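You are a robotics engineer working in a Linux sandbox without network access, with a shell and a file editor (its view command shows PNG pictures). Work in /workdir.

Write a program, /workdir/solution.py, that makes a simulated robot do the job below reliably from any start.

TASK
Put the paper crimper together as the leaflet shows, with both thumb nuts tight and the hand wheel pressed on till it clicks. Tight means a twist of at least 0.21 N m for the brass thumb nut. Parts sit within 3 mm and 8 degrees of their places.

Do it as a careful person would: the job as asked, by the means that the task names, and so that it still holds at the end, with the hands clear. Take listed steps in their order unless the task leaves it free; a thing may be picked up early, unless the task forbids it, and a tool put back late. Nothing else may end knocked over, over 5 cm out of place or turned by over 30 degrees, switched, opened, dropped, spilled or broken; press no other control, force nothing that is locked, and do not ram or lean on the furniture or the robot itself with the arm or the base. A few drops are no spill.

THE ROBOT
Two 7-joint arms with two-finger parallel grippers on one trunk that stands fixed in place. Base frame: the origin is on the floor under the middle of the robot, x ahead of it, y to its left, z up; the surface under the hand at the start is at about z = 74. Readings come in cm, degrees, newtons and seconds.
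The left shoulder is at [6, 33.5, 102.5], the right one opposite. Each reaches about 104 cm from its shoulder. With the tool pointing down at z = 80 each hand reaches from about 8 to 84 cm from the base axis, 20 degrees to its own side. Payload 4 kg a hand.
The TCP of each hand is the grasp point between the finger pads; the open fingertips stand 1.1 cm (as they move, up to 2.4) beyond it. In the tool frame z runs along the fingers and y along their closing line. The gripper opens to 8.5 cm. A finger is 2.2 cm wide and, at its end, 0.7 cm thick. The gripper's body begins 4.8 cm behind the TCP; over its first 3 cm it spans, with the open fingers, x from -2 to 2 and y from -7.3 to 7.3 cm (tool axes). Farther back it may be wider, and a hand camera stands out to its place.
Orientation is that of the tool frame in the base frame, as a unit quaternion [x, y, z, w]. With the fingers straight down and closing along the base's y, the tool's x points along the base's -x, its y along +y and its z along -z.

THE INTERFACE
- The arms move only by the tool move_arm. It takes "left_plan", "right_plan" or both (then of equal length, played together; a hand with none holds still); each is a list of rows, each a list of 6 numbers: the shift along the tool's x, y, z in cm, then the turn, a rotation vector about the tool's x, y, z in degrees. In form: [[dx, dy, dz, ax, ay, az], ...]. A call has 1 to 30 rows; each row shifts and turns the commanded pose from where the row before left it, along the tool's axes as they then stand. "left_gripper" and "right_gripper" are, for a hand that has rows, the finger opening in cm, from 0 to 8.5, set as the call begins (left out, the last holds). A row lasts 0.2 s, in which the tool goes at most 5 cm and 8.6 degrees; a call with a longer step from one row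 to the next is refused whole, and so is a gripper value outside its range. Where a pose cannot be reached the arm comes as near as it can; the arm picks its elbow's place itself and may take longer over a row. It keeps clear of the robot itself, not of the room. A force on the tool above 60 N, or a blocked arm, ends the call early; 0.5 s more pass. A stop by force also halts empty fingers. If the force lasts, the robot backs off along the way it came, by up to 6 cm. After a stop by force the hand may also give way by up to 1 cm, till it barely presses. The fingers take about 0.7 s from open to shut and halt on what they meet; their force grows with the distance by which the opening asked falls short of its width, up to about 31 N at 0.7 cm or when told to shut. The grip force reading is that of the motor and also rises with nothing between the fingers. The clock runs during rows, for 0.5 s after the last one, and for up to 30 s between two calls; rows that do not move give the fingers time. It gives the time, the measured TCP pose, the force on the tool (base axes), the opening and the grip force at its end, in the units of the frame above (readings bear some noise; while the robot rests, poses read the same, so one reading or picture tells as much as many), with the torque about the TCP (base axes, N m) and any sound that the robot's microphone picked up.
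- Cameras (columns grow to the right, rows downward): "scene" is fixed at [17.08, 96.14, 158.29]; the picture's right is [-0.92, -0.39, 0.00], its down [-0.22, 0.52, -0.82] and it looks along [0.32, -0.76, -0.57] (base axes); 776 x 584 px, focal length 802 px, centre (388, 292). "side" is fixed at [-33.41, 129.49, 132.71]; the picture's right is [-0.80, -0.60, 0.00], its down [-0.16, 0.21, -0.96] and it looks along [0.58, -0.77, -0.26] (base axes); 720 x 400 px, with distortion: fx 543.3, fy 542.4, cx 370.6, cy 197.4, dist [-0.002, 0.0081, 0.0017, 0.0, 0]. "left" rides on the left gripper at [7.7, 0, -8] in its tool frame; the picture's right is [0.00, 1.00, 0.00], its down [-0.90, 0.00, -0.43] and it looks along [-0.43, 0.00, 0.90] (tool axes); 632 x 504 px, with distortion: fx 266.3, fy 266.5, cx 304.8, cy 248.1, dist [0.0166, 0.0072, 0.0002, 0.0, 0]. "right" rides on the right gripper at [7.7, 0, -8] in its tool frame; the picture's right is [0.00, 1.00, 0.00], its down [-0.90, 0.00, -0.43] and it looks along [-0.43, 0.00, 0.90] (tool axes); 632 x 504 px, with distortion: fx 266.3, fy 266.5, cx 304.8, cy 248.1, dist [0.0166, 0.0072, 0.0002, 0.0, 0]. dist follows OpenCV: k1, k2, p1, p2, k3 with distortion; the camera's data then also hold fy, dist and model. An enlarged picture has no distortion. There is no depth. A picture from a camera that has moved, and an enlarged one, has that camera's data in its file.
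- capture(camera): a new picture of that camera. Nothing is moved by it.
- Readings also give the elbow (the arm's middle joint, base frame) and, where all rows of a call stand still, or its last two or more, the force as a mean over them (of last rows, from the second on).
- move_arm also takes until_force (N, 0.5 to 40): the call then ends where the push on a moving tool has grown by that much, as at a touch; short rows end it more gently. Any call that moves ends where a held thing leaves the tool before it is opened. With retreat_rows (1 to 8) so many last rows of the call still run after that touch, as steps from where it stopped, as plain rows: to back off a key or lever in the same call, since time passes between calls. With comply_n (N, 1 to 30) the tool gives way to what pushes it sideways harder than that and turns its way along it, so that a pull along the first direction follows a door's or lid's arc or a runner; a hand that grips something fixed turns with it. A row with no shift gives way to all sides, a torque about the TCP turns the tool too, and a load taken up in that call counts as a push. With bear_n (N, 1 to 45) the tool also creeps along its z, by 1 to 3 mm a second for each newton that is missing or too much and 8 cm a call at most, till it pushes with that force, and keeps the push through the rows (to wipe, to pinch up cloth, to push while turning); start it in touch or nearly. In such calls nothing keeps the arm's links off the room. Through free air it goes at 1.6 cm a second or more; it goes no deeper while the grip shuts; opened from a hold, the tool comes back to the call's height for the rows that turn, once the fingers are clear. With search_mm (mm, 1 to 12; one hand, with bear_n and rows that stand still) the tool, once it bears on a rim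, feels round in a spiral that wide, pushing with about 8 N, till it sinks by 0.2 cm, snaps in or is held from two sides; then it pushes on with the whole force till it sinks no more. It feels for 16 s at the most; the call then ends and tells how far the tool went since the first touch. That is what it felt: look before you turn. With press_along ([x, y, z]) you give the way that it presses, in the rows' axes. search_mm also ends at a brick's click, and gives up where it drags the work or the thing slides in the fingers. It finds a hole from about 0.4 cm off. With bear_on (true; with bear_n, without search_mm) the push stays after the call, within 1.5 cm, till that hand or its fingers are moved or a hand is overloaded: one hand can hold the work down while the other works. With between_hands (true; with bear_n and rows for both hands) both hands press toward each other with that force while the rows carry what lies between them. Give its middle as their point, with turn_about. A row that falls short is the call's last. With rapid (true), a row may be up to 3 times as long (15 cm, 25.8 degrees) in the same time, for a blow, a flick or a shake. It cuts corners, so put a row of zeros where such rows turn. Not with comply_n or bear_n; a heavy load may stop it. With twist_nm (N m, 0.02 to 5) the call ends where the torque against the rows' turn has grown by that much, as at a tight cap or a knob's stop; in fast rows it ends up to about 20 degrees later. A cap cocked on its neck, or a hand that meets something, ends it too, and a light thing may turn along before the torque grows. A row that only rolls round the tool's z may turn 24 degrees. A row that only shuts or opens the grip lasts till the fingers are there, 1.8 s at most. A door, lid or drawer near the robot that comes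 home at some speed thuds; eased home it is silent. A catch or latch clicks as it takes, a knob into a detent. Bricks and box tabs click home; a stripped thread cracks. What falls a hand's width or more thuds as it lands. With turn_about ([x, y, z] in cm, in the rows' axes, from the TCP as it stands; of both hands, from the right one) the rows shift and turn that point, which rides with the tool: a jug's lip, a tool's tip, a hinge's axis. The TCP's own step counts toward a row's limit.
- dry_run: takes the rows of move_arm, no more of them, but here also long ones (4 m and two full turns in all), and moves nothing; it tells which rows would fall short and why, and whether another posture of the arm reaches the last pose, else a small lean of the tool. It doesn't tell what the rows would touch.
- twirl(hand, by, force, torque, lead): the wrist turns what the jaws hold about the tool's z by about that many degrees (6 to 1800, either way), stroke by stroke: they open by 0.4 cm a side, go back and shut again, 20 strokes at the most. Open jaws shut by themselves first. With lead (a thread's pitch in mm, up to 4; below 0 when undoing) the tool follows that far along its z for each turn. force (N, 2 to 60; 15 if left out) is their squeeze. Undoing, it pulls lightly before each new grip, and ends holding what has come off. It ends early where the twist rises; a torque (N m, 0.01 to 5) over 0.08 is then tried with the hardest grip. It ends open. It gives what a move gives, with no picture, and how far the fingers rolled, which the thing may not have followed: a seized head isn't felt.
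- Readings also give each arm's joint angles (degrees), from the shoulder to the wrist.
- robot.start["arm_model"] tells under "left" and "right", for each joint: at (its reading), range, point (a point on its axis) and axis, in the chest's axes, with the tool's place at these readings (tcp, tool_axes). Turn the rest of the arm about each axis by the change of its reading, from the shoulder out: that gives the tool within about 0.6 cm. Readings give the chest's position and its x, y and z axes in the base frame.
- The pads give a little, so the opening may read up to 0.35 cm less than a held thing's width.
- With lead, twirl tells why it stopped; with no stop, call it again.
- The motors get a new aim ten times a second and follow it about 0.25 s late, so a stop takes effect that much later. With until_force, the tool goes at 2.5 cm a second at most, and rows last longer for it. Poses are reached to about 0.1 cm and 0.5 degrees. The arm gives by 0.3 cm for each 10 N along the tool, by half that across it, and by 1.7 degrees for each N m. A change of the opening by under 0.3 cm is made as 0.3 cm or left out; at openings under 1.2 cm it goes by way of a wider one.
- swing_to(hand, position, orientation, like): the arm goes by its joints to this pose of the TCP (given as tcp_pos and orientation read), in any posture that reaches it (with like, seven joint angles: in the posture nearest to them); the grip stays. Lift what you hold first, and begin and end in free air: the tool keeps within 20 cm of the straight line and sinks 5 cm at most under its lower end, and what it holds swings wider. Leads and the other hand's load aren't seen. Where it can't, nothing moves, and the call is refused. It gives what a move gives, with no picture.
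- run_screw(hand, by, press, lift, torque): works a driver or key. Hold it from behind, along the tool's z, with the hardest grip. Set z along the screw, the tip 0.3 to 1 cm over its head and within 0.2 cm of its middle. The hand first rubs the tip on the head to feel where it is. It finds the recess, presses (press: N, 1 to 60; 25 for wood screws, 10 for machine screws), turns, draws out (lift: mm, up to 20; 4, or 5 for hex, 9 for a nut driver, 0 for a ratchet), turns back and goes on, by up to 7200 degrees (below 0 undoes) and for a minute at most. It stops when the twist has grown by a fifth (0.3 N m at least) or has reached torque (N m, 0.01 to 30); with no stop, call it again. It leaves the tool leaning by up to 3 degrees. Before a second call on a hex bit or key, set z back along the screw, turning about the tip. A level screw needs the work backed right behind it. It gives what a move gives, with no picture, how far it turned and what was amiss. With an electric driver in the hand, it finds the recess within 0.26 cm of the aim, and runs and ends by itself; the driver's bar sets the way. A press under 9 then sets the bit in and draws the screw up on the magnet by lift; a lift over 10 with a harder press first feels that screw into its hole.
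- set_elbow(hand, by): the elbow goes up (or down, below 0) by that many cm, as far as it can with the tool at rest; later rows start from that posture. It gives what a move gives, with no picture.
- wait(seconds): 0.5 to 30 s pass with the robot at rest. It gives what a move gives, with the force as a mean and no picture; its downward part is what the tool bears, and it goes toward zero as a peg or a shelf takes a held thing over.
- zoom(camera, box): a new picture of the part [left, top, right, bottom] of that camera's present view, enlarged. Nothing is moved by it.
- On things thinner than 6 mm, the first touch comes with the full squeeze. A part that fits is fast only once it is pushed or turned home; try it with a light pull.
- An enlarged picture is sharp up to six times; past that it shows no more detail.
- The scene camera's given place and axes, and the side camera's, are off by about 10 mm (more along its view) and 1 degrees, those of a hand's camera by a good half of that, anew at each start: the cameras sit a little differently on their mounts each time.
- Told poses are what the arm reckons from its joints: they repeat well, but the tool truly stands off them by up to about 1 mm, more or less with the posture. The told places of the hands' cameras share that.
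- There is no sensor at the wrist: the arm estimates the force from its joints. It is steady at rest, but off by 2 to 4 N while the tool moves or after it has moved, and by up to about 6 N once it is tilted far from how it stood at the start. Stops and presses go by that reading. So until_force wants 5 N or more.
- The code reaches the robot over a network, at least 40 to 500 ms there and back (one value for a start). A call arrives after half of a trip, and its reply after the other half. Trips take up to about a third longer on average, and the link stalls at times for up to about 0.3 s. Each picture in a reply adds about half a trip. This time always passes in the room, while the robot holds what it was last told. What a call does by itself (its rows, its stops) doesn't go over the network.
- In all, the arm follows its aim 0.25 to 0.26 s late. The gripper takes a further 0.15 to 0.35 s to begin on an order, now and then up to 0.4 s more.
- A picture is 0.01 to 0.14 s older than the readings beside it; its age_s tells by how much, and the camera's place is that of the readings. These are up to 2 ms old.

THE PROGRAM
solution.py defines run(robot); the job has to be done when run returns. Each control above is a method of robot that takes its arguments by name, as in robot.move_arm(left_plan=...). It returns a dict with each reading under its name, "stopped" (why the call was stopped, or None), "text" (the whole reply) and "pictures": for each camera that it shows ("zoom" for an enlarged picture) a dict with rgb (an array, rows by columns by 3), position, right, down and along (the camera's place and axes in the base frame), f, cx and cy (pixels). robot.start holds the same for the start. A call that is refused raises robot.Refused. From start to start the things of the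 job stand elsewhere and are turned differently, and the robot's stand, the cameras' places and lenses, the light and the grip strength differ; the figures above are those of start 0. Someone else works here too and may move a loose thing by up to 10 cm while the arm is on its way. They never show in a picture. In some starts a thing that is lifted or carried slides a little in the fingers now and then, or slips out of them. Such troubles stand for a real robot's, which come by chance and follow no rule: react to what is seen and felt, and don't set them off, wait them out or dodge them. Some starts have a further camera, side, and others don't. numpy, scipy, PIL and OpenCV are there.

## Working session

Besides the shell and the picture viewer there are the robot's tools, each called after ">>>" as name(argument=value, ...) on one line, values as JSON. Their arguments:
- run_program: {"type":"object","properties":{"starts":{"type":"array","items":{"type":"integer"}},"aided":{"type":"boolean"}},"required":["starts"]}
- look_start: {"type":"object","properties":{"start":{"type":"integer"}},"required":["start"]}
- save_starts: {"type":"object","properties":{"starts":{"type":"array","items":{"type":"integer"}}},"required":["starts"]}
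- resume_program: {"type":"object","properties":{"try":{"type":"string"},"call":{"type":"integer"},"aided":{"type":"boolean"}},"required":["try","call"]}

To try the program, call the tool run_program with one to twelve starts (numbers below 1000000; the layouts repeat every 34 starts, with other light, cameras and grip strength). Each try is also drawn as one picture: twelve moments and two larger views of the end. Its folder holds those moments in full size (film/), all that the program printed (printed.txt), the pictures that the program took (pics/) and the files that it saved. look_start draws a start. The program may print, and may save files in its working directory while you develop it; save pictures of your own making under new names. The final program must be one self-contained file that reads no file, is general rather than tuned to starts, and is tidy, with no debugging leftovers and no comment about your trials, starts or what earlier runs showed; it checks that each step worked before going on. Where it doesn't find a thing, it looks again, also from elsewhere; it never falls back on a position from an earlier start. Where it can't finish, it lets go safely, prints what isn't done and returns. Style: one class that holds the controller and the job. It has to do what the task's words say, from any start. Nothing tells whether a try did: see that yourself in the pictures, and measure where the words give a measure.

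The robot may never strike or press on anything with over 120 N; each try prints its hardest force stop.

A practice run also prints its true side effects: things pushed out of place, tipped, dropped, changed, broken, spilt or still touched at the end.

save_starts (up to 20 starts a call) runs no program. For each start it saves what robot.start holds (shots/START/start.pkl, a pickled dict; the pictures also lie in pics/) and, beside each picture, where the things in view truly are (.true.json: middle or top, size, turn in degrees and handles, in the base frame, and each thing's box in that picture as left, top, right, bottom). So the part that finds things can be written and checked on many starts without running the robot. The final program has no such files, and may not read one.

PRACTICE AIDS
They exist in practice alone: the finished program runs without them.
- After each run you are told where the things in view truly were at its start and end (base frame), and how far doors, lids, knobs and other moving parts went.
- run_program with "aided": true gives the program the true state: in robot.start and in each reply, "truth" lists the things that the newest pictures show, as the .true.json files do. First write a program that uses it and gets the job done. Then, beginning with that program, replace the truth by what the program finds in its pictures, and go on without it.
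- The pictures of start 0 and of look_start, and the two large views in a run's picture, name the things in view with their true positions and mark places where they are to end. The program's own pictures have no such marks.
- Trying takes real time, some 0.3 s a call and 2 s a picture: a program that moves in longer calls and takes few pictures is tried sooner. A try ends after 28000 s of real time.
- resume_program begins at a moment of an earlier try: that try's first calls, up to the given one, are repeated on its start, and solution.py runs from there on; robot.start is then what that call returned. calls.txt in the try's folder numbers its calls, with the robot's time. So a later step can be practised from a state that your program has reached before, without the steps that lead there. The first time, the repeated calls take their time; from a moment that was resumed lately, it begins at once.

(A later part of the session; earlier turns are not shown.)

```bash
cd /workdir && cat src/b_vision.py src/c_robot.py
```

```text
# ---------------------------------------------------------------- fitting shapes to pictures

def project(view, points):
    local = apply(inverse(view.camera), points)
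    return local[..., :2] / np.maximum(local[..., 2:], 1e-3) * view.f + view.centre


def cast(view, pixels, height):
    """Where the rays through pixels meet the level plane at that height."""
    rays = np.c_[(np.atleast_2d(pixels) - view.centre) / view.f, np.ones(len(np.atleast_2d(pixels)))]
    rays = rays @ view.camera[:3, :3].T
    return view.camera[:3, 3] + rays * ((height - view.camera[2, 3]) / np.minimum(rays[:, 2:], -1e-3))


def sample(image, pixels):
    flat = pixels.reshape(len(pixels), -1, 2).astype(np.float32)
    values = cv2.remap(image, flat, None, cv2.INTER_LINEAR, borderMode=cv2.BORDER_REPLICATE)
    return values.reshape(pixels.shape[:-1] + image.shape[2:])


def outline(form, T, view, blockers=None, most=2000):
    """The points of a shape's edges that a view shows, with their outward directions in the picture."""
    eye = apply(inverse(T), view.camera[:3, 3])
    P, tangent, A, B, rounding = np.split(form.marks, [3, 6, 9, 12], axis=1)
    ray = unit(eye - P)
    facing = np.c_[dot(A, ray), dot(B, ray)]
    rim = facing.min(1) < 0
    across = unit(np.cross(tangent, ray))
    across *= np.sign(dot(across, A + B))[:, None]
    P = P + rounding * (np.where(rim[:, None], across, unit(A + B)) - A - B)
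    sharp = (dot(A, B) < 0.5) | (dot(A, B) > 0.999)
    keep = (facing.max(1) > 0.02) & (rim | sharp & (facing.min(1) > 0.06))
    rows = [np.c_[P, tangent, across, rim][keep]]
    for solid in form.solids:
        if solid.kind == "rod" and not solid.sides:
            toward = eye - solid.start - solid.axis * ((eye - solid.start) @ solid.axis)
            c = min(solid.radius / np.linalg.norm(toward), 1.0)
            line = line_marks(solid.start, solid.end, EZ, EZ, 0, form.step)[:, :6]
            for side in (-1, 1):
                out = c * unit(toward) + side * np.sqrt(1 - c * c) * np.cross(solid.axis, unit(toward))
                rows.append(np.c_[line[:, :3] + solid.radius * out, line[:, 3:], np.tile([*out, 1], (len(line), 1))])
    rows = np.concatenate(rows)
    rows = rows[::len(rows) // most + 1]
    rows = rows[~hidden(form.core, rows[:, :3], eye)]
    points = apply(T, rows[:, :3])
    pixels = project(view, points)
    along = project(view, apply(T, rows[:, :3] + 0.01 * rows[:, 3:6])) - pixels
    outward = project(view, apply(T, rows[:, :3] + 0.01 * rows[:, 6:9])) - pixels
    normals = unit(along[:, ::-1] * [1, -1])
    normals *= np.where(dot(normals, outward) < 0, -1, 1)[:, None]
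    depth = (points - view.camera[:3, 3]) @ view.camera[:3, 2]
    keep = ((pixels > 4) & (pixels < np.array(view.rgb.shape[1::-1]) - 5)).all(1) & (depth > 2)
    keep &= np.linalg.norm(along, axis=1) * depth / view.f > 0.0025
    if blockers is not None and keep.any():
        keep[keep] = ~hidden(blockers, points[keep], view.camera[:3, 3])
    return Record(points=points[keep], pixels=pixels[keep], normals=normals[keep], rim=rows[keep, 9] > 0,
                  scale=view.f / depth[keep], share=keep.sum() / max(len(keep), 1))


def match_edges(view, seen, reach):
    """For each outline point, how far along its normal (px) the likeliest edge lies, and how clear that is."""
    span = np.maximum(reach * seen.scale, 2.5)
    stride = max(1.0, span.max() / 16)
    steps = np.arange(-np.ceil(span.max() / stride) - 2, np.ceil(span.max() / stride) + 3) * stride
    sideways = seen.normals[:, ::-1] * [1, -1] * np.clip(0.05 * seen.scale, 0.8, 3)[:, None]
    grid = (seen.pixels[:, None, None] + steps[None, :, None, None] * seen.normals[:, None, None]
            + np.arange(-2, 3)[None, None, :, None] * sideways[:, None, None])
    profile = sample(view.smooth, grid).mean(2)
    slope = np.linalg.norm(profile[:, 2:] - profile[:, :-2], axis=2)
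    left, middle, right = slope[:, :-2], slope[:, 1:-1], slope[:, 2:]
    place = steps[2:-2] + stride * 0.5 * (right - left) / np.maximum(2 * middle - left - right, 1e-6)
    clarity = np.where((middle >= left) & (middle > right), middle / (middle + 0.05), 0)
    merit = clarity ** 2 * np.exp(-0.5 * (place / (0.7 * span[:, None])) ** 2)
    best = (np.arange(len(merit)), merit.argmax(1))
    return np.where(merit[best] > 0, place[best], 0), np.where(merit[best] > 0, clarity[best], 0), span


def edge_equations(form, T, view, reach):
    """Weighted equations (cm) that pull a shape's outline onto a picture's edges: rows of place, pull, miss and agreement."""
    seen = outline(form, T, view, view.blockers)
    if len(seen.points) < 6:
        return np.zeros((0, 8))
    miss, clarity, span = match_edges(view, seen, reach)
    local = apply(inverse(view.camera), seen.points)
    pull = np.c_[seen.normals, -dot(seen.normals, local[:, :2]) / local[:, 2]] @ view.camera[:3, :3].T
    weight = clarity * np.where(seen.rim, 1, 0.7) / np.sqrt(1 + (miss / (0.35 * span)) ** 2)
    weight /= np.maximum(0.03, 0.25 * span / seen.scale)
    close = np.abs(miss) < np.maximum(1.2, 0.05 * seen.scale)
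    return np.c_[seen.points, pull * weight[:, None], miss / seen.scale * weight, close * np.minimum(1, clarity / 0.5)]


def stiffness(sigmas):
    """Weights of a prior, from its spreads along three axes (cm) and about them (degrees)."""
    return np.diag(1 / (np.array(sigmas, float) * np.repeat([1, np.pi / 180], 3)) ** 2)


def fit(form, T, views, sigmas, reach, axes=np.eye(3)):
    """Refine a pose on the edges in some pictures. Gives it with the share of its edges that they bear out."""
    spin = np.kron(np.eye(2), axes)
    prior, guess = spin @ stiffness(sigmas) @ spin.T, T
    for width in np.r_[np.geomspace(reach, min(reach, 0.08), 7), 0.06, 0.06]:
        rows = np.concatenate([edge_equations(form, T, view, width) for view in views])
        if not len(rows):
            return T, 0.0
        J = np.c_[rows[:, 3:6], np.cross(rows[:, :3] - T[:3, 3], rows[:, 3:6])]
        damping = stiffness([width] * 3 + [40 * width] * 3)
        T = nudged(T, np.linalg.solve(prior + damping + J.T @ J, prior @ offset(T, guess) + J.T @ rows[:, 6]))
    return T, float(rows[:, 7].mean())


def make_view(picture, correction=np.eye(4)):
    axes = Rotation.from_matrix(np.array([picture["right"], picture["down"], picture["along"]]).T).as_matrix()
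    told, rgb = pose(picture["position"], axes), np.asarray(picture["rgb"], np.float32)
    logs = np.log(cv2.GaussianBlur(rgb, (0, 0), 1.5) + 4)
    return Record(told=told, camera=told @ correction, f=picture["f"], centre=np.array([picture["cx"], picture["cy"]]) - 0.5,
                  rgb=rgb, smooth=cv2.GaussianBlur(np.sqrt(rgb / 255), (0, 0), 0.8),
                  tint=logs[..., [0, 2, 1]] - logs[..., 1:2] * np.float32([1, 1, 0]))


# ---------------------------------------------------------------- the arms and their grippers

SHOULDER = {"left": np.array([6, 33.5, 102.5]), "right": np.array([6, -33.5, 102.5])}
OTHER = {"left": "right", "right": "left"}
UPPER_ARM, FOREARM, HAND_LENGTH, REACH = 42.05, 31.45, 30.95, 72.9
MOUNT = pose((7.7, 0, -8)) @ turn(EY, -25.5) @ turn(EZ, 90)
BULGES = np.array([(x, side * y, z, 1) for x, y, z in ((11.2, 2.5, -6.6), (-8, 2.5, -8), (0, 7.4, -7)) for side in (-1, 1)])
PICTURE = Record(size=np.array([632, 504]), f=266.3, centre=np.array([305, 248]))


def wrapped(degrees):
    return (degrees + 180) % 360 - 180


def pointing_down(position, heading, lean=(0, 0, 0)):
    """A tool pose: its camera toward the heading, and the whole then leant by a rotation vector."""
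    return pose(position, Rotation.from_rotvec(lean).as_matrix()) @ turn(EZ, heading) @ turn(EX, 180)


def attitude(T):
    """The heading and lean of a tool pose."""
    lean = unit(np.cross(-EZ, T[:3, 2])) * np.arccos(np.clip(-T[2, 2], -1, 1))
    ahead = Rotation.from_rotvec(-lean).apply(T[:3, 0])
    return np.degrees(np.arctan2(ahead[1], ahead[0])), lean


def wrist_of(tools):
    return tools[..., :3, 3] - HAND_LENGTH * tools[..., :3, 2]


def posture(hand, tools, elbow=None):
    """The arm's stretch and the wrist's roll and bend at tool poses; with the elbow up, unless it is given."""
    line = wrist_of(tools) - SHOULDER[hand]
    span, along = np.linalg.norm(line, axis=-1), unit(line)
    cos = np.clip((span ** 2 + FOREARM ** 2 - UPPER_ARM ** 2) / (2 * span * FOREARM), -1, 1)[..., None]
    forearm = along * cos - unit(EZ - along * along[..., 2:]) * np.sqrt(1 - cos ** 2)
    if elbow is not None:
        forearm = unit(wrist_of(tools) - elbow)
    x, y, z = (dot(forearm, tools[..., :3, k]) for k in range(3))
    return span, np.degrees(np.arctan2(y, x)), np.degrees(np.arccos(np.clip(z, -1, 1)))


def bearing_of(hand, T):
    """The direction from the shoulder to the wrist, in degrees about the upright."""
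    return np.degrees(np.arctan2(*(wrist_of(T) - SHOULDER[hand])[1::-1]))


def easy_joints(hand, T):
    """Roughly the joint angles that reach a tool pose with the elbow up."""
    _, roll, bend = posture(hand, T)
    side = 1 if hand == "right" else -1
    return [float(angle) for angle in (side * bearing_of(hand, T), 40, -15, 65, 15, bend, side * roll)]


def elbow_sag(hand, T, elbow):
    """How far the elbow is below a posture near the top of its circle, if it has swung well out of that."""
    along = unit(wrist_of(T) - SHOULDER[hand])
    up, out = unit(EZ - along * along[2]), elbow - SHOULDER[hand]
    out = out - along * (out @ along)
    return 0.95 * np.linalg.norm(out) * up[2] - out[2] if unit(out) @ up < 0.75 else 0


def strain(hand, tools):
    """How awkward tool poses are for an arm; endless for those that it can't take."""
    span, roll, bend = posture(hand, tools)
    lean = np.degrees(np.arccos(np.clip(-tools[..., 2, 2], -1, 1)))
    cost = (lean / 25) ** 2 + (np.maximum(span - 68, 0) / 4) ** 2 + (np.maximum(np.abs(roll) - 110, 0) / 50) ** 2
    able = (span < REACH) & (span > 34) & (np.abs(roll) < 165) & (bend > 22) & (bend < 108) & (lean < 66)
    lowest = (tools[..., 2, :] @ BULGES.T).min(-1)
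    return np.where(able & (lowest > TABLE + 0.3), cost, np.inf)


def within_reach(hand, T, pivot=None, reach=REACH):
    """The pose leant about a pivot toward the shoulder, as far as the arm's length demands."""
    pivot = T[:3, 3] if pivot is None else pivot
    a, b = wrist_of(T) - pivot, SHOULDER[hand] - pivot
    limit = (a @ a + b @ b - reach ** 2) / (2 * np.linalg.norm(a) * np.linalg.norm(b))
    excess = np.degrees(np.arccos(np.clip(unit(a) @ unit(b), -1, 1)) - np.arccos(np.clip(limit, -1, 1)))
    return pose(pivot) @ turn(unit(np.cross(a, b)), max(excess, 0)) @ pose(-pivot) @ T


def eased(hand, T):
    """A pose on the way, leant less where the wrist would bend too far, and more where the arm is too short."""
    heading, lean = attitude(T)
    choices = (pointing_down(T[:3, 3], heading, share * lean) for share in np.linspace(1, 0, 21))
    return within_reach(hand, next((choice for choice in choices if posture(hand, choice)[2] < 100), T))


def viewpoint(hand, target, distance, heading, lean=(0, 0, 0)):
    """A tool pose whose camera sees the target clear of the fingers."""
    sight = MOUNT[:3, 3] + distance * unit(np.array([-0.1, 0, 1]))
    return within_reach(hand, pointing_down(target, heading, lean) @ pose(-sight), np.array(target, float), 70)


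def between(A, B, spin=0.0):
    """Poses on the straight way from A to B; the heading changes the way that is nearest to spin."""
    (heading, lean), (final_heading, final_lean) = attitude(A), attitude(B)
    spin += wrapped(final_heading - heading - spin)
    n = max(gap(A, B)[0] / 4, (abs(spin) + np.degrees(np.linalg.norm(final_lean - lean))) / 8, 1)
    return [pointing_down(A[:3, 3] + t * (B[:3, 3] - A[:3, 3]), heading + t * spin, lean + t * (final_lean - lean))
            for t in np.linspace(0, 1, int(np.ceil(n)) + 1)[1:]]


def rows_through(poses, pace):
    """The rows of move_arm that lead through the poses."""
    rows = []
    for A, B in zip(poses, poses[1:]):
        length, angle = gap(A, B)
        n = int(np.ceil(max(length / pace, angle / 8.4, 1)))
        way = [nudged(A, offset(A, B) * k / n) for k in range(n + 1)]
        for P, Q in zip(way, way[1:]):
            rows.append((offset(np.eye(4), inverse(P) @ Q) * np.repeat([1, 180 / np.pi], 3)).tolist())
    return rows


def fingertip(opening):
    """How far the fingertips stand beyond the TCP."""
    return np.sqrt(5.75 ** 2 - (opening / 2 - 0.57) ** 2) - 3.3


def prism(xs, section):
    """A convex solid between two values of x, given by its section in y and z."""
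    corners = np.array([(x, y, z) for x in xs for y, z in section], float)
    return Record(corners=corners, planes=np.unique(ConvexHull(corners).equations.round(6), axis=0))


@cache
def gripper(width, play=0.0):
    """The hand in the tool's axes, its fingers with play outward: pads, fingers, links, body and camera."""
    inner, tip, solids = width / 2, fingertip(width), []
    back = inner + 0.72 + play
    for side, (half, section) in product((-1, 1), (
            (1.1, [(inner, tip), (back, tip), (back, tip - 3.75), (inner, tip - 3.75)]),
            (0.8, [(back, tip - 0.2), (back + 0.65, tip - 0.6), (back + 0.8, tip - 4.4), (back, tip - 4.4)]),
            (2.0, [(inner, tip - 4.3), (back, tip - 3.75), (back + 2.3, tip - 4.5), (7.4, -7), (7.4, -11), (0.5, -11), (0.5, -7.5)]))):
        solids.append(prism((-half, half), [(side * y, z) for y, z in section]))
    for xs, half, front, rear in (((-2, 2), 4, -5.8, -8), ((-4.6, 4.6), 4.9, -7.6, -36), ((-8, -3), 2.5, -8, -22),
                                  ((5.4, 11.2), 2.5, -6.6, -12)):
        solids.append(prism(xs, [(-half, front), (half, front), (half, rear), (-half, rear)]))
    return Record(solids=solids, points=np.concatenate([solid.corners for solid in solids]),
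                  bodies=hull([solid.planes for solid in solids]), in_sight=Record(solids=solids[:-2]))
```

```bash
cd /workdir && cat src/d_parts.py src/e_find.py
```

```text
# ---------------------------------------------------------------- the crimper (x ahead, y along the rollers)

TABLE, BOARD = 74.0, 0.9
PLATE, SIDES = np.array([8, 9.3]), (1, -1)


def frame_shape():
    solids = [box((-8, 8), (-9.3, 9.3), (0, 1.35), 0.1)]
    for side in SIDES:
        solids += [rod((-1.52 * side, 6.7 * side, 9), (-1.52 * side, 6.7 * side, 11), 0.3),
                   box((-0.8, 0.8), (6 * side, 7.4 * side), (1, 2.8), 0.08)]
        for face in SIDES:
            solids += [box((0.64 * face, 2.39 * face), (6 * side, 7.4 * side), (1, 9.17), 0.08),
                       box((0.8 * face, 2.39 * face), (5.5 * side, 6.1 * side), (1, 3.45), 0.08),
                       rod((5.5 * face, 3 * side, 1), (5.5 * face, 3 * side, 2.75), 0.3)]
    return shape(solids)


def board_shape():
    """The board round the frame, with the holders of bridge, rollers and wheel."""
    solids = [box((-9.5, 18.5), (-36, 36), (-3, 0))]
    for side in SIDES:
        solids += [box((4.3, 9.7), 23.5 + side * np.array([4.55, 5.45]), (0, 1)),
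                   box((3.9, 7.1), -30.9 + side * np.array([1.0, 1.5]), (0, 1.5))]
        for middle in (23.5, -22.5):
            ys = middle + side * np.array([6.4, 7.2])
            solids += [box(14.3 + face * np.array([0.65, 1.45]), ys, (0, 2.5)) for face in SIDES]
    return shape(solids)


def roller_shape(stub):
    solids = [rod((0, -5.4, 0), (0, 5.4, 0), 1.5), rod((0, -9.4 if stub else -9, 0), (0, 9, 0), 0.6)]
    return shape(solids + [rod((0, -11.2, 0), (0, -9, 0), 0.39)] * stub)


FORMS = dict(
    table=shape([box((0, 200), (-200, 200), (TABLE - 10, TABLE))], step=100),
    leaflet=shape([box((0, 1), (-25, 25), (0, 32))], step=1.5),
    frame=frame_shape(), board=board_shape(), purple=roller_shape(False), teal=roller_shape(True),
    wood=shape([box((-2.1, 2.1), (-4.8, 4.8), (-1.7, 1.7))],
               [((0, 3 * side, 1.7 * face), face * EZ, 0.36) for side in SIDES for face in SIDES]),
    bearing=shape([box((-half, half), ys, (-0.95, 0.95), 0.05)
                   for half, ys in ((1.1, (0.075, 1.85)), (0.59, (-1.5, 0.1)), (1.1, (-1.85, -1.47)))], step=0.2),
    bridge=shape([box((-2.4, 2.4), (-8, 8), (-0.4, 0.4))],
                 [((-1.52 * side, 6.7 * side, 0.4 * face), face * EZ, 0.38) for side in SIDES for face in SIDES]),
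    nut=shape([rod((0, 0, -0.35), (0, 0, 0.75), 1.4, 12), rod((0, 0, -0.75), (0, 0, -0.3), 0.69)],
              [((0, 0, 0.75 * face), face * EZ, 0.33) for face in SIDES], 0.2),
    wheel=shape([rod((0, -0.9, 0), (0, 0.9, 0), 2.2)], [((0, 0.9 * face, 0), face * EY, 0.425) for face in SIDES], 0.25))

LYING, ON_SIDE, ON_END = np.eye(4), turn(EY, 90), turn(EX, 90)

# The ways that each part can rest: its attitude, the turn about the upright after which it looks the same,
# and how many regrasps it is from the rest out of which it goes to its seat.
RESTS = dict(
    frame=[(LYING, 180, 0)], purple=[(LYING, 180, 0)], teal=[(LYING, 360, 0)],
    bridge=[(LYING, 180, 0), (turn(EY, 180), 180, 1)],
    wood=[(LYING, 180, 0), (ON_SIDE, 180, 2), (ON_END, 180, 1)],
    nut=[(LYING, 30, 0), (turn(EX, 180), 30, 2), (ON_END, 360, 1)],
    bearing=[(LYING, 360, 0), (ON_SIDE, 360, 1), (ON_END, 180, 1), (inverse(ON_END), 180, 1)],
    wheel=[(LYING, 180, 1), (ON_END, 1, 0)])

# Colours as logarithms of red / green, blue / green and green, less those of the mat: mean and spread.
TINTS = dict(
    mat=((0, 0, -0.1), (0.02, 0.025, 0.35)), table=((0.2, -0.265, 0.15), (0.025, 0.045, 0.35)),
    frame=((0.09, -0.11, 0.3), (0.03, 0.04, 0.35)), bridge=((0.065, -0.05, 0.4), (0.03, 0.035, 0.35)),
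    wood=((0.3, -0.39, -0.05), (0.04, 0.06, 0.4)), nut=((0.25, -0.78, -0.1), (0.1, 0.16, 0.55)),
    bearing=((0.07, -0.005, -0.9), (0.025, 0.04, 0.45)), wheel=((1.05, -0.07, -1), (0.25, 0.12, 0.5)),
    purple=((0.35, 0.52, -0.55), (0.1, 0.15, 0.5)), teal=((-0.78, 0, -0.1), (0.25, 0.08, 0.5)))
GLINTING = ("nut", "bridge", "frame")

COUNTS = dict(purple=1, teal=1, bridge=1, wheel=1, wood=2, bearing=4, nut=2)
HOLDERS = dict(purple=shift(14.3, 23.5, 1.8), teal=shift(14.3, -22.5, 1.8), bridge=shift(7, 23.5, 1.4), wheel=shift(5.5, -30.9, 2.2))
LEAFLET = shift(22.5, 0, -BOARD) @ turn(EY, 27)


def seat(kind, name, T, entry, way=EZ, rest=0.0):
    """A part's place in the frame. It comes from the side of way, meets the frame at the distance entry and slides on to rest."""
    return Record(kind=kind, name=name, T=T, entry=entry, way=way, rest=rest)


def bearing_seats(level, height):
    return [seat("bearing", f"{level} {name} bearing block", turn(EZ, yaw) @ shift(0, 7.4, height), 10.1 - height)
            for name, yaw in (("left", 0), ("right", 180))]


STEPS = [[seat("wood", "rear wooden block", shift(5.5, 0, 3.05), 1.5), seat("wood", "front wooden block", shift(-5.5, 0, 3.05), 1.5)],
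         [seat("purple", "purple roller", shift(z=3.4), 6.35)],
         bearing_seats("lower", 4.95),
         [seat("teal", "teal roller", shift(z=6.5), 3.25)],
         bearing_seats("upper", 8.05),
         [seat("bridge", "bridge", shift(z=9.55), 1.85)],
         [seat("nut", "left thumb nut", shift(-1.52, 6.7, 10.7), 1.05, rest=0.55),
          seat("nut", "right thumb nut", shift(1.52, -6.7, 10.7), 1.05, rest=0.55)],
         [seat("wheel", "hand wheel", shift(0, -10.3, 6.5), 1.8, -EY, 0.2)]]


def turns(axis, step, flip=None):
    """All turns about an axis in such steps, and the same after a half turn about the axis flip."""
    ways = [turn(axis, angle) for angle in np.arange(0, 360, step)]
    return np.array(ways + [way @ turn(flip, 180) for way in ways if flip is not None])


SYMMETRIES = dict(wood=turns(EZ, 180, EY), purple=turns(EY, 5, EZ), teal=turns(EY, 5), bearing=turns(EY, 180),
                  bridge=turns(EZ, 180), nut=turns(EZ, 30), wheel=turns(EY, 7.5, EZ))


def nearest_rest(kind, poses):
    """For poses of a part: their tilt from the nearest way to rest, and how many regrasps that way needs."""
    cosines = np.array([(poses[..., 2, :3] @ (rest @ SYMMETRIES[kind])[:, 2, :3].T).max(-1) for rest, _, _ in RESTS[kind]])
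    return np.degrees(np.arccos(np.clip(cosines.max(0), -1, 1))), np.array([rest[2] for rest in RESTS[kind]])[cosines.argmax(0)]


def pinch(width, face, offsets, depths, across=EX, middle=(0, 0, 0), most=180):
    """Two faces to grip, and the ways to do so: slanted by up to most, shifted along them, the tips so deep past their middle."""
    base = pointing_down(middle, 0 if across is EY else 90)
    return Record(width=width, face=face, offsets=offsets, depths=depths, most=most, T=ON_SIDE @ base if across is EZ else base)


ROLLER_PINCH = pinch(3.0, (5.4, 0.6), (0, -1.2, 1.2, -2.4, 2.4), (0.6, 0.9, 1.2), most=30)
PINCHES = dict(
    wood=[pinch(4.2, (4.8, 1.7), (0, -1.2, 1.2, -2.4, 2.4), (-0.6, 0, 0.6, 1.2)),
          pinch(3.4, (4.8, 2.1), (0,), (-0.6, 0.3, 1.2), EZ)],
    purple=[ROLLER_PINCH], teal=[ROLLER_PINCH],
    bearing=[pinch(2.2, (0.89, 0.95), np.arange(-4, 5) * 0.3, (-0.1, 0.25, 0.6, 0.9), middle=(0, 0.96, 0)),
             pinch(3.7, (1.1, 0.95), (0, -0.5, 0.5), (-0.2, 0.1, 0.4, 0.7), EY),
             pinch(1.9, (0.89, 1.1), (0, -0.5, 0.5), (0, 0.4, 0.8), EZ, (0, 0.96, 0))],
    bridge=[pinch(4.8, (8, 0.4), (0, -1.2, 1.2), (-0.8, -0.5, -0.2, 0.15, 0.5, 0.9))],
    nut=[pinch(2.7, (0.36, 0.55), (0, -0.5, 0.5, -0.8, 0.8), (0.15, 0.3, 0.45, 0.7), middle=(0, 0, 0.2)),
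         pinch(1.5, (0.55, 0.55), (0, -0.5, 0.5), (0.2, 0.6), EZ)],
    wheel=[pinch(4.4, (0.9, 0.6), (0, -0.4, 0.4), (0.3, 0.6, 0.9, 1.2))])
SHAFT_PINCHES = [pinch(1.2, (1.6, 0.25), (0,), (0.5, 0.8), middle=(0, 7 * side, 0), most=45) for side in SIDES]
MAKESHIFT_PINCHES = dict(
    purple=SHAFT_PINCHES, teal=SHAFT_PINCHES,
    bearing=[pinch(2.2, (0.19, 0.95), (0, -0.5, 0.5), (0, 0.4, 0.8), middle=(0, -1.66, 0)),
             pinch(1.9, (0.89, 0.59), (0, -0.5, 0.5), (-0.3, 0.1, 0.5), EZ, (0, -0.96, 0))],
    bridge=[pinch(4.8, (8, 0.4), (-5, -3, 3, 5), (0.15, 0.5, 0.9), most=60), pinch(0.8, (8, 2.4), (0, -3, 3), (-1, 0), EZ)],
    wheel=[pinch(1.8, (1.5, 1.5), (0, -0.7, 0.7), (-0.7, 0, 0.7), EY)])


@cache
def grasps(kind, makeshift=False):
    """The ways to hold a part: poses of the tool in the part's axes, with their widths and how poor the hold is."""
    found = []
    for faces in PINCHES[kind] + MAKESHIFT_PINCHES.get(kind, []) * makeshift:
        tip, hand, rows = fingertip(faces.width), gripper(faces.width + 0.4), []
        grid = np.array([(x, 0, z) for x, z in product(*(np.linspace(-half, half, int(half / 0.06)) for half in faces.face))])
        for slant, heading, aside, depth in product(np.arange(-172.5, 181, 7.5), (0, 180), faces.offsets, faces.depths):
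            T = turn(EY, slant) @ turn(EZ, heading) @ shift(aside, 0, depth - tip)
            local = apply(inverse(T), grid)
            touched = grid[(np.abs(local[:, 0]) < 1.1) & (local[:, 2] < tip - 0.05) & (local[:, 2] > tip - 3.75)]
            if abs(slant) <= faces.most and len(touched) > 3:
                rows.append((faces.T @ T, len(touched), np.linalg.norm(apply(faces.T, touched.mean(0))), aside))
        fullest = np.percentile([row[1] for row in rows], 80)
        for T, area, lever, aside in rows:
            if area > 0.14 * fullest and distance(hand.bodies, apply(inverse(T), FORMS[kind].skin)).min() > 0.1:
                found.append((T, faces.width, 0.4 * max(fullest / area - 1, 0) + (lever / 2.2) ** 2 + 0.1 * abs(aside)))
    poses, widths, costs = map(np.array, zip(*found))
    return Record(poses=poses, widths=widths, costs=costs)


# ---------------------------------------------------------------- finding parts

CELL = 0.4
GRID = np.moveaxis(np.mgrid[-15:15:CELL, -16:16:CELL, 0:15:CELL], 0, -1)


def mat_tint(view):
    """The tint of the mat, which is the bluest of the large areas in a picture."""
    tints = view.tint[::4, ::4].reshape(-1, 3)
    order = np.argsort(tints[:, 0] - tints[:, 1])
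    tint = np.median(tints[order[len(order) // 14:len(order) // 6]], axis=0)
    misses = np.abs(tints - tint)[:, :2].max(1)
    return np.median(tints[misses < misses.min() + 0.05], axis=0)


def mat_mask(view, board):
    """Which pixels have the mat behind them."""
    pixels = np.dstack(np.meshgrid(*(np.arange(2, n, 4) for n in PICTURE.size)))
    local = apply(inverse(board), cast(view, pixels.reshape(-1, 2), board[2, 3]))
    inside = (np.abs(local[:, :2] - (4.5, 0)) < (12.8, 34.8)).all(1).reshape(pixels.shape[:2])
    return cv2.resize(inside.astype(np.float32), view.rgb.shape[1::-1])


def likeness(kind, view, glints=True):
    """For each pixel, how likely it is by its colour to show that kind of part."""
    odds = {name: np.exp(-0.5 * (((view.tint - np.float32(view.mat + mean)) / np.float32(spread)) ** 2).sum(2))
            for name, (mean, spread) in TINTS.items()}
    if kind == "wood":
        odds["wood"], odds["table"] = odds["wood"] + odds["table"] * view.on_mat, odds["table"] * (1 - view.on_mat)
    share = odds[kind] / (sum(odds.values()) + 0.003)
    return np.maximum(share, np.float32(0.6) * (view.rgb[..., :2].min(2) > 235)) if glints and kind in GLINTING else share


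def evidence(kind, view, blur):
    """Maps to score outlines on: the products of the picture's gradients at a blur (px), and the part's colour."""
    image = cv2.GaussianBlur(view.smooth, (0, 0), blur)
    gx, gy = (cv2.Sobel(image, cv2.CV_32F, *order, scale=np.hypot(blur, 1.2) / 8) for order in ((1, 0), (0, 1)))
    return Record(edges=np.dstack([dot(gx, gx), dot(gx, gy), dot(gy, gy)]), colour=likeness(kind, view))


def scores(seen, maps, shifts=np.zeros((1, 2))):
    """How well an outline, moved by each of the shifts (px), follows edges and encloses the part's colour."""
    if seen.rim.sum() < 8:
        return np.zeros(len(shifts)), np.zeros(len(shifts))
    pixels = seen.pixels + shifts[:, None]
    xx, xy, yy = np.moveaxis(sample(maps.edges, pixels), -1, 0)
    nx, ny = seen.normals.T
    across = xx * nx * nx + 2 * xy * nx * ny + yy * ny * ny
    clear = np.sqrt(np.maximum(2 * across - xx - yy, 0))
    edge = np.average(clear / (clear + 0.012), axis=1, weights=np.where(seen.rim, 1, 0.6))
    step = (0.3 * seen.scale[:, None] * seen.normals)[seen.rim]
    colour = sample(maps.colour, pixels[:, seen.rim] - step) - sample(maps.colour, pixels[:, seen.rim] + step)
    return edge, colour.mean(1)


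def floor_under(bodies, point):
    """The height of the topmost body at a place."""
    column = np.c_[np.tile(point[:2], (150, 1)), TABLE + np.arange(150) / 10 - 0.05]
    return column[distance(bodies, column) < 0, 2].max(initial=TABLE - 0.05) + 0.05


def landings(spot, eye, ground):
    """The places on the line of sight to a spot that are just above some surface."""
    places, floors = [], []
    for place in np.linspace(spot, spot + (eye - spot) * 11 / (eye - spot)[2], 34):
        floor = floor_under(ground.bodies, place)
        if 0.4 < place[2] - floor < (2.1 if not places else 1.3) and all(abs(floor - other) > 0.8 for other in floors):
            places, floors = places + [place], floors + [floor]
    return places or [spot]


def set_down(form, T, level, eye):
    """The pose moved along the line of sight until the shape's lowest point is on a level."""
    ray = T[:3, 3] - eye
    return pose(ray * (level - apply(T, form.corners)[:, 2].min()) / ray[2]) @ T


def unrest(form, T, ground):
    """By how much a pose sinks into the ground, or lacks its support on some side of its middle."""
    if ground is None:
        return 0
    points = apply(T, form.corners)
    gaps, away = distance(ground.bodies, points), (points - T[:3, 3])[:, :2]
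    hanging = max(gaps[side > -0.3].min() for side in np.c_[away, -away].T)
    return min(max(0, -gaps.min() - 0.1) + max(0, hanging - 0.1), 0.7)


def slopes(place, radius, ground):
    """How a part may lie at a place, flat or tipped over a step: the tilt and the level of its lowest point."""
    if ground is None:
        return [(np.eye(4), TABLE + BOARD)]
    middle = floor_under(ground.bodies, place)
    levels, tilted = [middle], []
    for way in (EX, -EX, EY, -EY):
        ahead, behind = ([floor_under(ground.bodies, place + side * share * (radius + 0.5) * way) for share in (0.5, 1)]
                         for side in SIDES)
        low, high = min(ahead), min(max(behind + [middle]), min(ahead) + 3.5)
        if high - low > 0.3:
            levels += [level for level in (low, high) if abs(level - middle) < 1.5 and np.abs(level - np.array(levels)).min() > 0.3]
            steepest = np.degrees(np.arctan(min(high - low + 0.6, 1.2 * radius) / min(radius, 3 + radius / 3)))
            tilted += [(turn(np.cross(EZ, way), share * steepest), low) for share in (0.35, 0.6, 0.85)]
    return [(np.eye(4), level) for level in levels] + tilted


def stances(kind, place, ground):
    """The attitudes that a part may have at a place: rotation, level of its lowest point, and how odd it is."""
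    radius = FORMS[kind].radius
    ways = slopes(place, radius, ground)
    for rank, (rest, period, _) in enumerate(RESTS[kind]):
        for yaw in np.arange(0, period, np.clip(25 / radius, 4, min(12, period / 3 + 4))) - 90:
            for slope, level in ways:
                if rank < 2 or slope[2, 2] == 1:
                    yield slope @ turn(EZ, yaw) @ rest, level, 0.01 * rank + 0.01 * (slope[2, 2] < 1)


def upright_axis(T):
    """The one of a pose's axes, either way round, that points most nearly up."""
    return max(np.r_[T[:3, :3].T, -T[:3, :3].T], key=lambda axis: axis[2])


def settle(kind, T, level, view, ground, reach=0.4):
    """Fit a part that rests on a level: flat if it nearly is, else with its tilt left free."""
    form, eye = FORMS[kind], view.camera[:3, 3]
    if ground is None:
        return fit(form, T, [view], (2, 2, 2, 1, 1, 5), 3 * reach)
    for width in (reach, 0.15):
        up = upright_axis(T)
        flat = up[2] > np.cos(np.radians(3))
        if flat:
            T = nudged(T, np.r_[0, 0, 0, np.cross(up, EZ)])
        sigmas = (0.6, 0.6, 0.04, 0.3, 0.3, 12) if flat else (0.6, 0.6, 0.15, 6, 6, 12)
        T, agreement = fit(form, set_down(form, T, level, eye), [view], sigmas, width)
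    return T, agreement


def merit(kind, T, agreement, view, maps):
    """How sure a fitted pose is: about 1 for a part that is there, and less where little of it is in sight."""
    seen = outline(FORMS[kind], T, view, view.blockers)
    edge, colour = scores(seen, maps)
    return (0.4 * agreement + 0.6 * edge[0] + 0.3 * colour[0]) * min(1, 0.3 + seen.share)


def likeliest(kind, results, views):
    """The best of some poses with their merits. A nut's boss is brass on brass, so it earns too little where it faces the camera."""
    def bonus(T):
        return np.mean([np.clip(2 * T[:3, 2] @ unit(T[:3, 3] - view.camera[:3, 3]), 0, 1) for view in views])

    return max(results, key=lambda result: result[1] + 0.17 * (kind == "nut") * bonus(result[0]))


def locate(kind, view, place, ground, guesses=(), span=None):
    """The best pose for a part that the view shows within a span of a place, and its merit."""
    form, eye = FORMS[kind], view.camera[:3, 3]
    scale, span = view.f / ((place - eye) @ view.camera[:3, 2]), span or min(0.55 * form.radius, 4.5)
    steps = np.linspace(-span, span, 2 * int(min(span / 0.2, 9)) + 1) * scale
    coarse, fine = evidence(kind, view, 0.55 * (steps[1] - steps[0])), evidence(kind, view, max(0.5, 0.025 * scale))
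    shifts, ranked = np.dstack(np.meshgrid(steps, steps)).reshape(-1, 2), []
    for stance, level, oddness in stances(kind, place, ground):
        T = set_down(form, pose(place) @ stance, level, eye)
        seen = outline(form, T, view, most=80)
        score = sum(scores(seen, coarse, shifts)) * min(1, 0.3 + seen.share)
        T[:3, 3] = cast(view, project(view, T[:3, 3]) + shifts[score.argmax()], T[2, 3])[0]
        ranked.append((score.max() - oddness - 0.3 * unrest(form, T, ground), T, level, oddness))
    results = []
    for _, T, level, oddness in sorted(ranked, key=lambda entry: -entry[0])[:12]:
        T, agreement = settle(kind, T, level, view, ground)
        results.append((T, merit(kind, T, agreement, view, fine) - oddness - 0.5 * unrest(form, T, ground)))
    for guess, (rise, tilt, trust) in product(guesses, ((0.08, 1.5, 0.02), (0.25, 5, -0.04))):
        T, agreement = fit(form, guess, [view], (0.4, 0.4, rise, tilt, tilt, 4), 0.4)
        results.append((T, merit(kind, T, agreement, view, fine) + trust))
    return likeliest(kind, results, [view])


def spots(kind, view, known, count):
    """Places where the view shows a patch of a part's colour and size, apart from the known bodies."""
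    step, radius = 0.3, FORMS[kind].radius
    xs, ys = np.meshgrid(np.arange(18, 100, step), np.arange(-65, 65, step))
    points = np.dstack([xs, ys, np.full_like(xs, TABLE + 2)])
    pixels = project(view, points)
    share = sample(likeness(kind, view, kind != "nut"), pixels) * ((pixels > 0) & (pixels < PICTURE.size)).all(2)
    share[share > 0.05] *= ~hidden(known, points[share > 0.05], view.camera[:3, 3])
    for _ in range(count):
        near, far = (cv2.GaussianBlur(share, (0, 0), width * radius / step) for width in (0.4, 1.0))
        best = np.unravel_index((near - far).argmax(), near.shape)
        if near[best] - far[best] < 0.1:
            return
        yield points[best]
        share[np.linalg.norm(points - points[best], axis=2) < radius + 0.3] = 0


def carve(kind, views, frame, known):
    """For a grid of points round the frame: how surely all the views that show a point have the part's colour there."""
    points = apply(frame, GRID)
    shares = np.array([sample(likeness(kind, view), project(view, points)) for view in views])
    live, solid = (shares > 0.3).sum(0) >= 2, np.zeros(GRID.shape[:3])
    if live.any():
        covered = np.array([hidden(view.blockers, points[live], view.camera[:3, 3]) for view in views])
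        solid[live] = np.maximum(shares[:, live], covered).min(0) * (covered.sum(0) < 2) * (distance(known, points[live]) > 0.2)
    return solid


def heaps(kind, solid):
    """The middles of the part-sized heaps in a carved grid that lie over the frame or against it."""
    solid, radius = solid.copy(), FORMS[kind].radius
    for _ in range(4):
        peak = np.unravel_index(gaussian_filter(solid, 0.35 * radius / CELL).argmax(), solid.shape)
        near = np.linalg.norm(GRID - GRID[peak], axis=3) < 1.3 * radius
        if solid[near].sum() < 25:
            return
        middle = np.average(GRID[near], axis=0, weights=solid[near])
        solid[near] = 0
        if (np.abs(middle[:2]) < PLATE + 2 + radius / 4).all():
            yield middle


def locate_freely(kind, views, frame, known, solid, middle):
    """The best pose, in any attitude, for the part that makes a heap in a carved grid, and its merit."""
    form = FORMS[kind]
    turned = Rotation.random(12000, random_state=0).as_matrix()
    inner = 0.8 * form.skin[::len(form.skin) // 40] @ turned.transpose(0, 2, 1)
    places = middle + np.array(list(product((-1, 0, 1), repeat=3))) * min(0.2 * form.radius, 0.8)
    filling = np.array([map_coordinates(solid, ((inner + place - GRID[0, 0, 0]) / CELL).T, order=0).mean(0) for place in places])
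    coarse, fine = ([evidence(kind, view, blur) for view in views] for blur in (3, 0.7))
    shifts, ranked = np.array(list(product(range(-12, 13, 4), repeat=2))), []
    for k in np.argsort(-filling.max(0))[:int(3000 / form.radius)]:
        T = frame @ pose(places[filling[:, k].argmax()], turned[k])
        ranked.append((sum(sum(scores(outline(form, T, view, view.blockers, 80), maps, shifts)).max()
                           for view, maps in zip(views, coarse)), T))

    def refine(T):
        for reach in (0.7, 0.25):
            T, agreement = fit(form, T, views, (1, 1, 1, 15, 15, 15), reach)
        sunk = max(0, -distance(known, apply(T, form.skin)).min() - 0.15)
        return T, np.sort([merit(kind, T, agreement, *pair) for pair in zip(views, fine)])[1:].mean() - 0.5 * sunk

    results = [refine(T) for _, T in sorted(ranked, key=lambda entry: -entry[0])[:25]]
    random, flips = np.random.default_rng(0), [np.eye(4)] + [turn(axis, 180) for axis in np.eye(3)]
    for spread, flip in product((0, 0.5, 0.3, 0.1, 0, 0.5, 0.3, 0.1, 0.3, 0), flips):
        jolt = random.normal(0, spread, 6) / np.repeat([1, form.radius], 3)
        results.append(refine(nudged(likeliest(kind, results, views)[0], jolt) @ flip))
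    return likeliest(kind, results, views)


def hand_eye(sightings, correction, frame):
    """The camera's correction and the frame's pose that fit the sightings (told camera pose, frame as seen from it)."""
    def misfit(x):
        C, F = nudged(correction, x[:6]), nudged(frame, x[6:])
        return np.concatenate([offset(told @ C @ seen, F) / np.repeat([0.06, 0.003], 3) for told, seen in sightings]
                              + [offset(np.eye(4), C) / [0.5, 0.5, 1, 0.015, 0.015, 0.015],
                                 [(F[2, 3] - TABLE - BOARD) / 0.15, F[0, 2] / 0.001, F[1, 2] / 0.001]])

    x = least_squares(misfit, np.zeros(12), loss="soft_l1", f_scale=2).x
    return nudged(correction, x[:6]), nudged(frame, x[6:])
```

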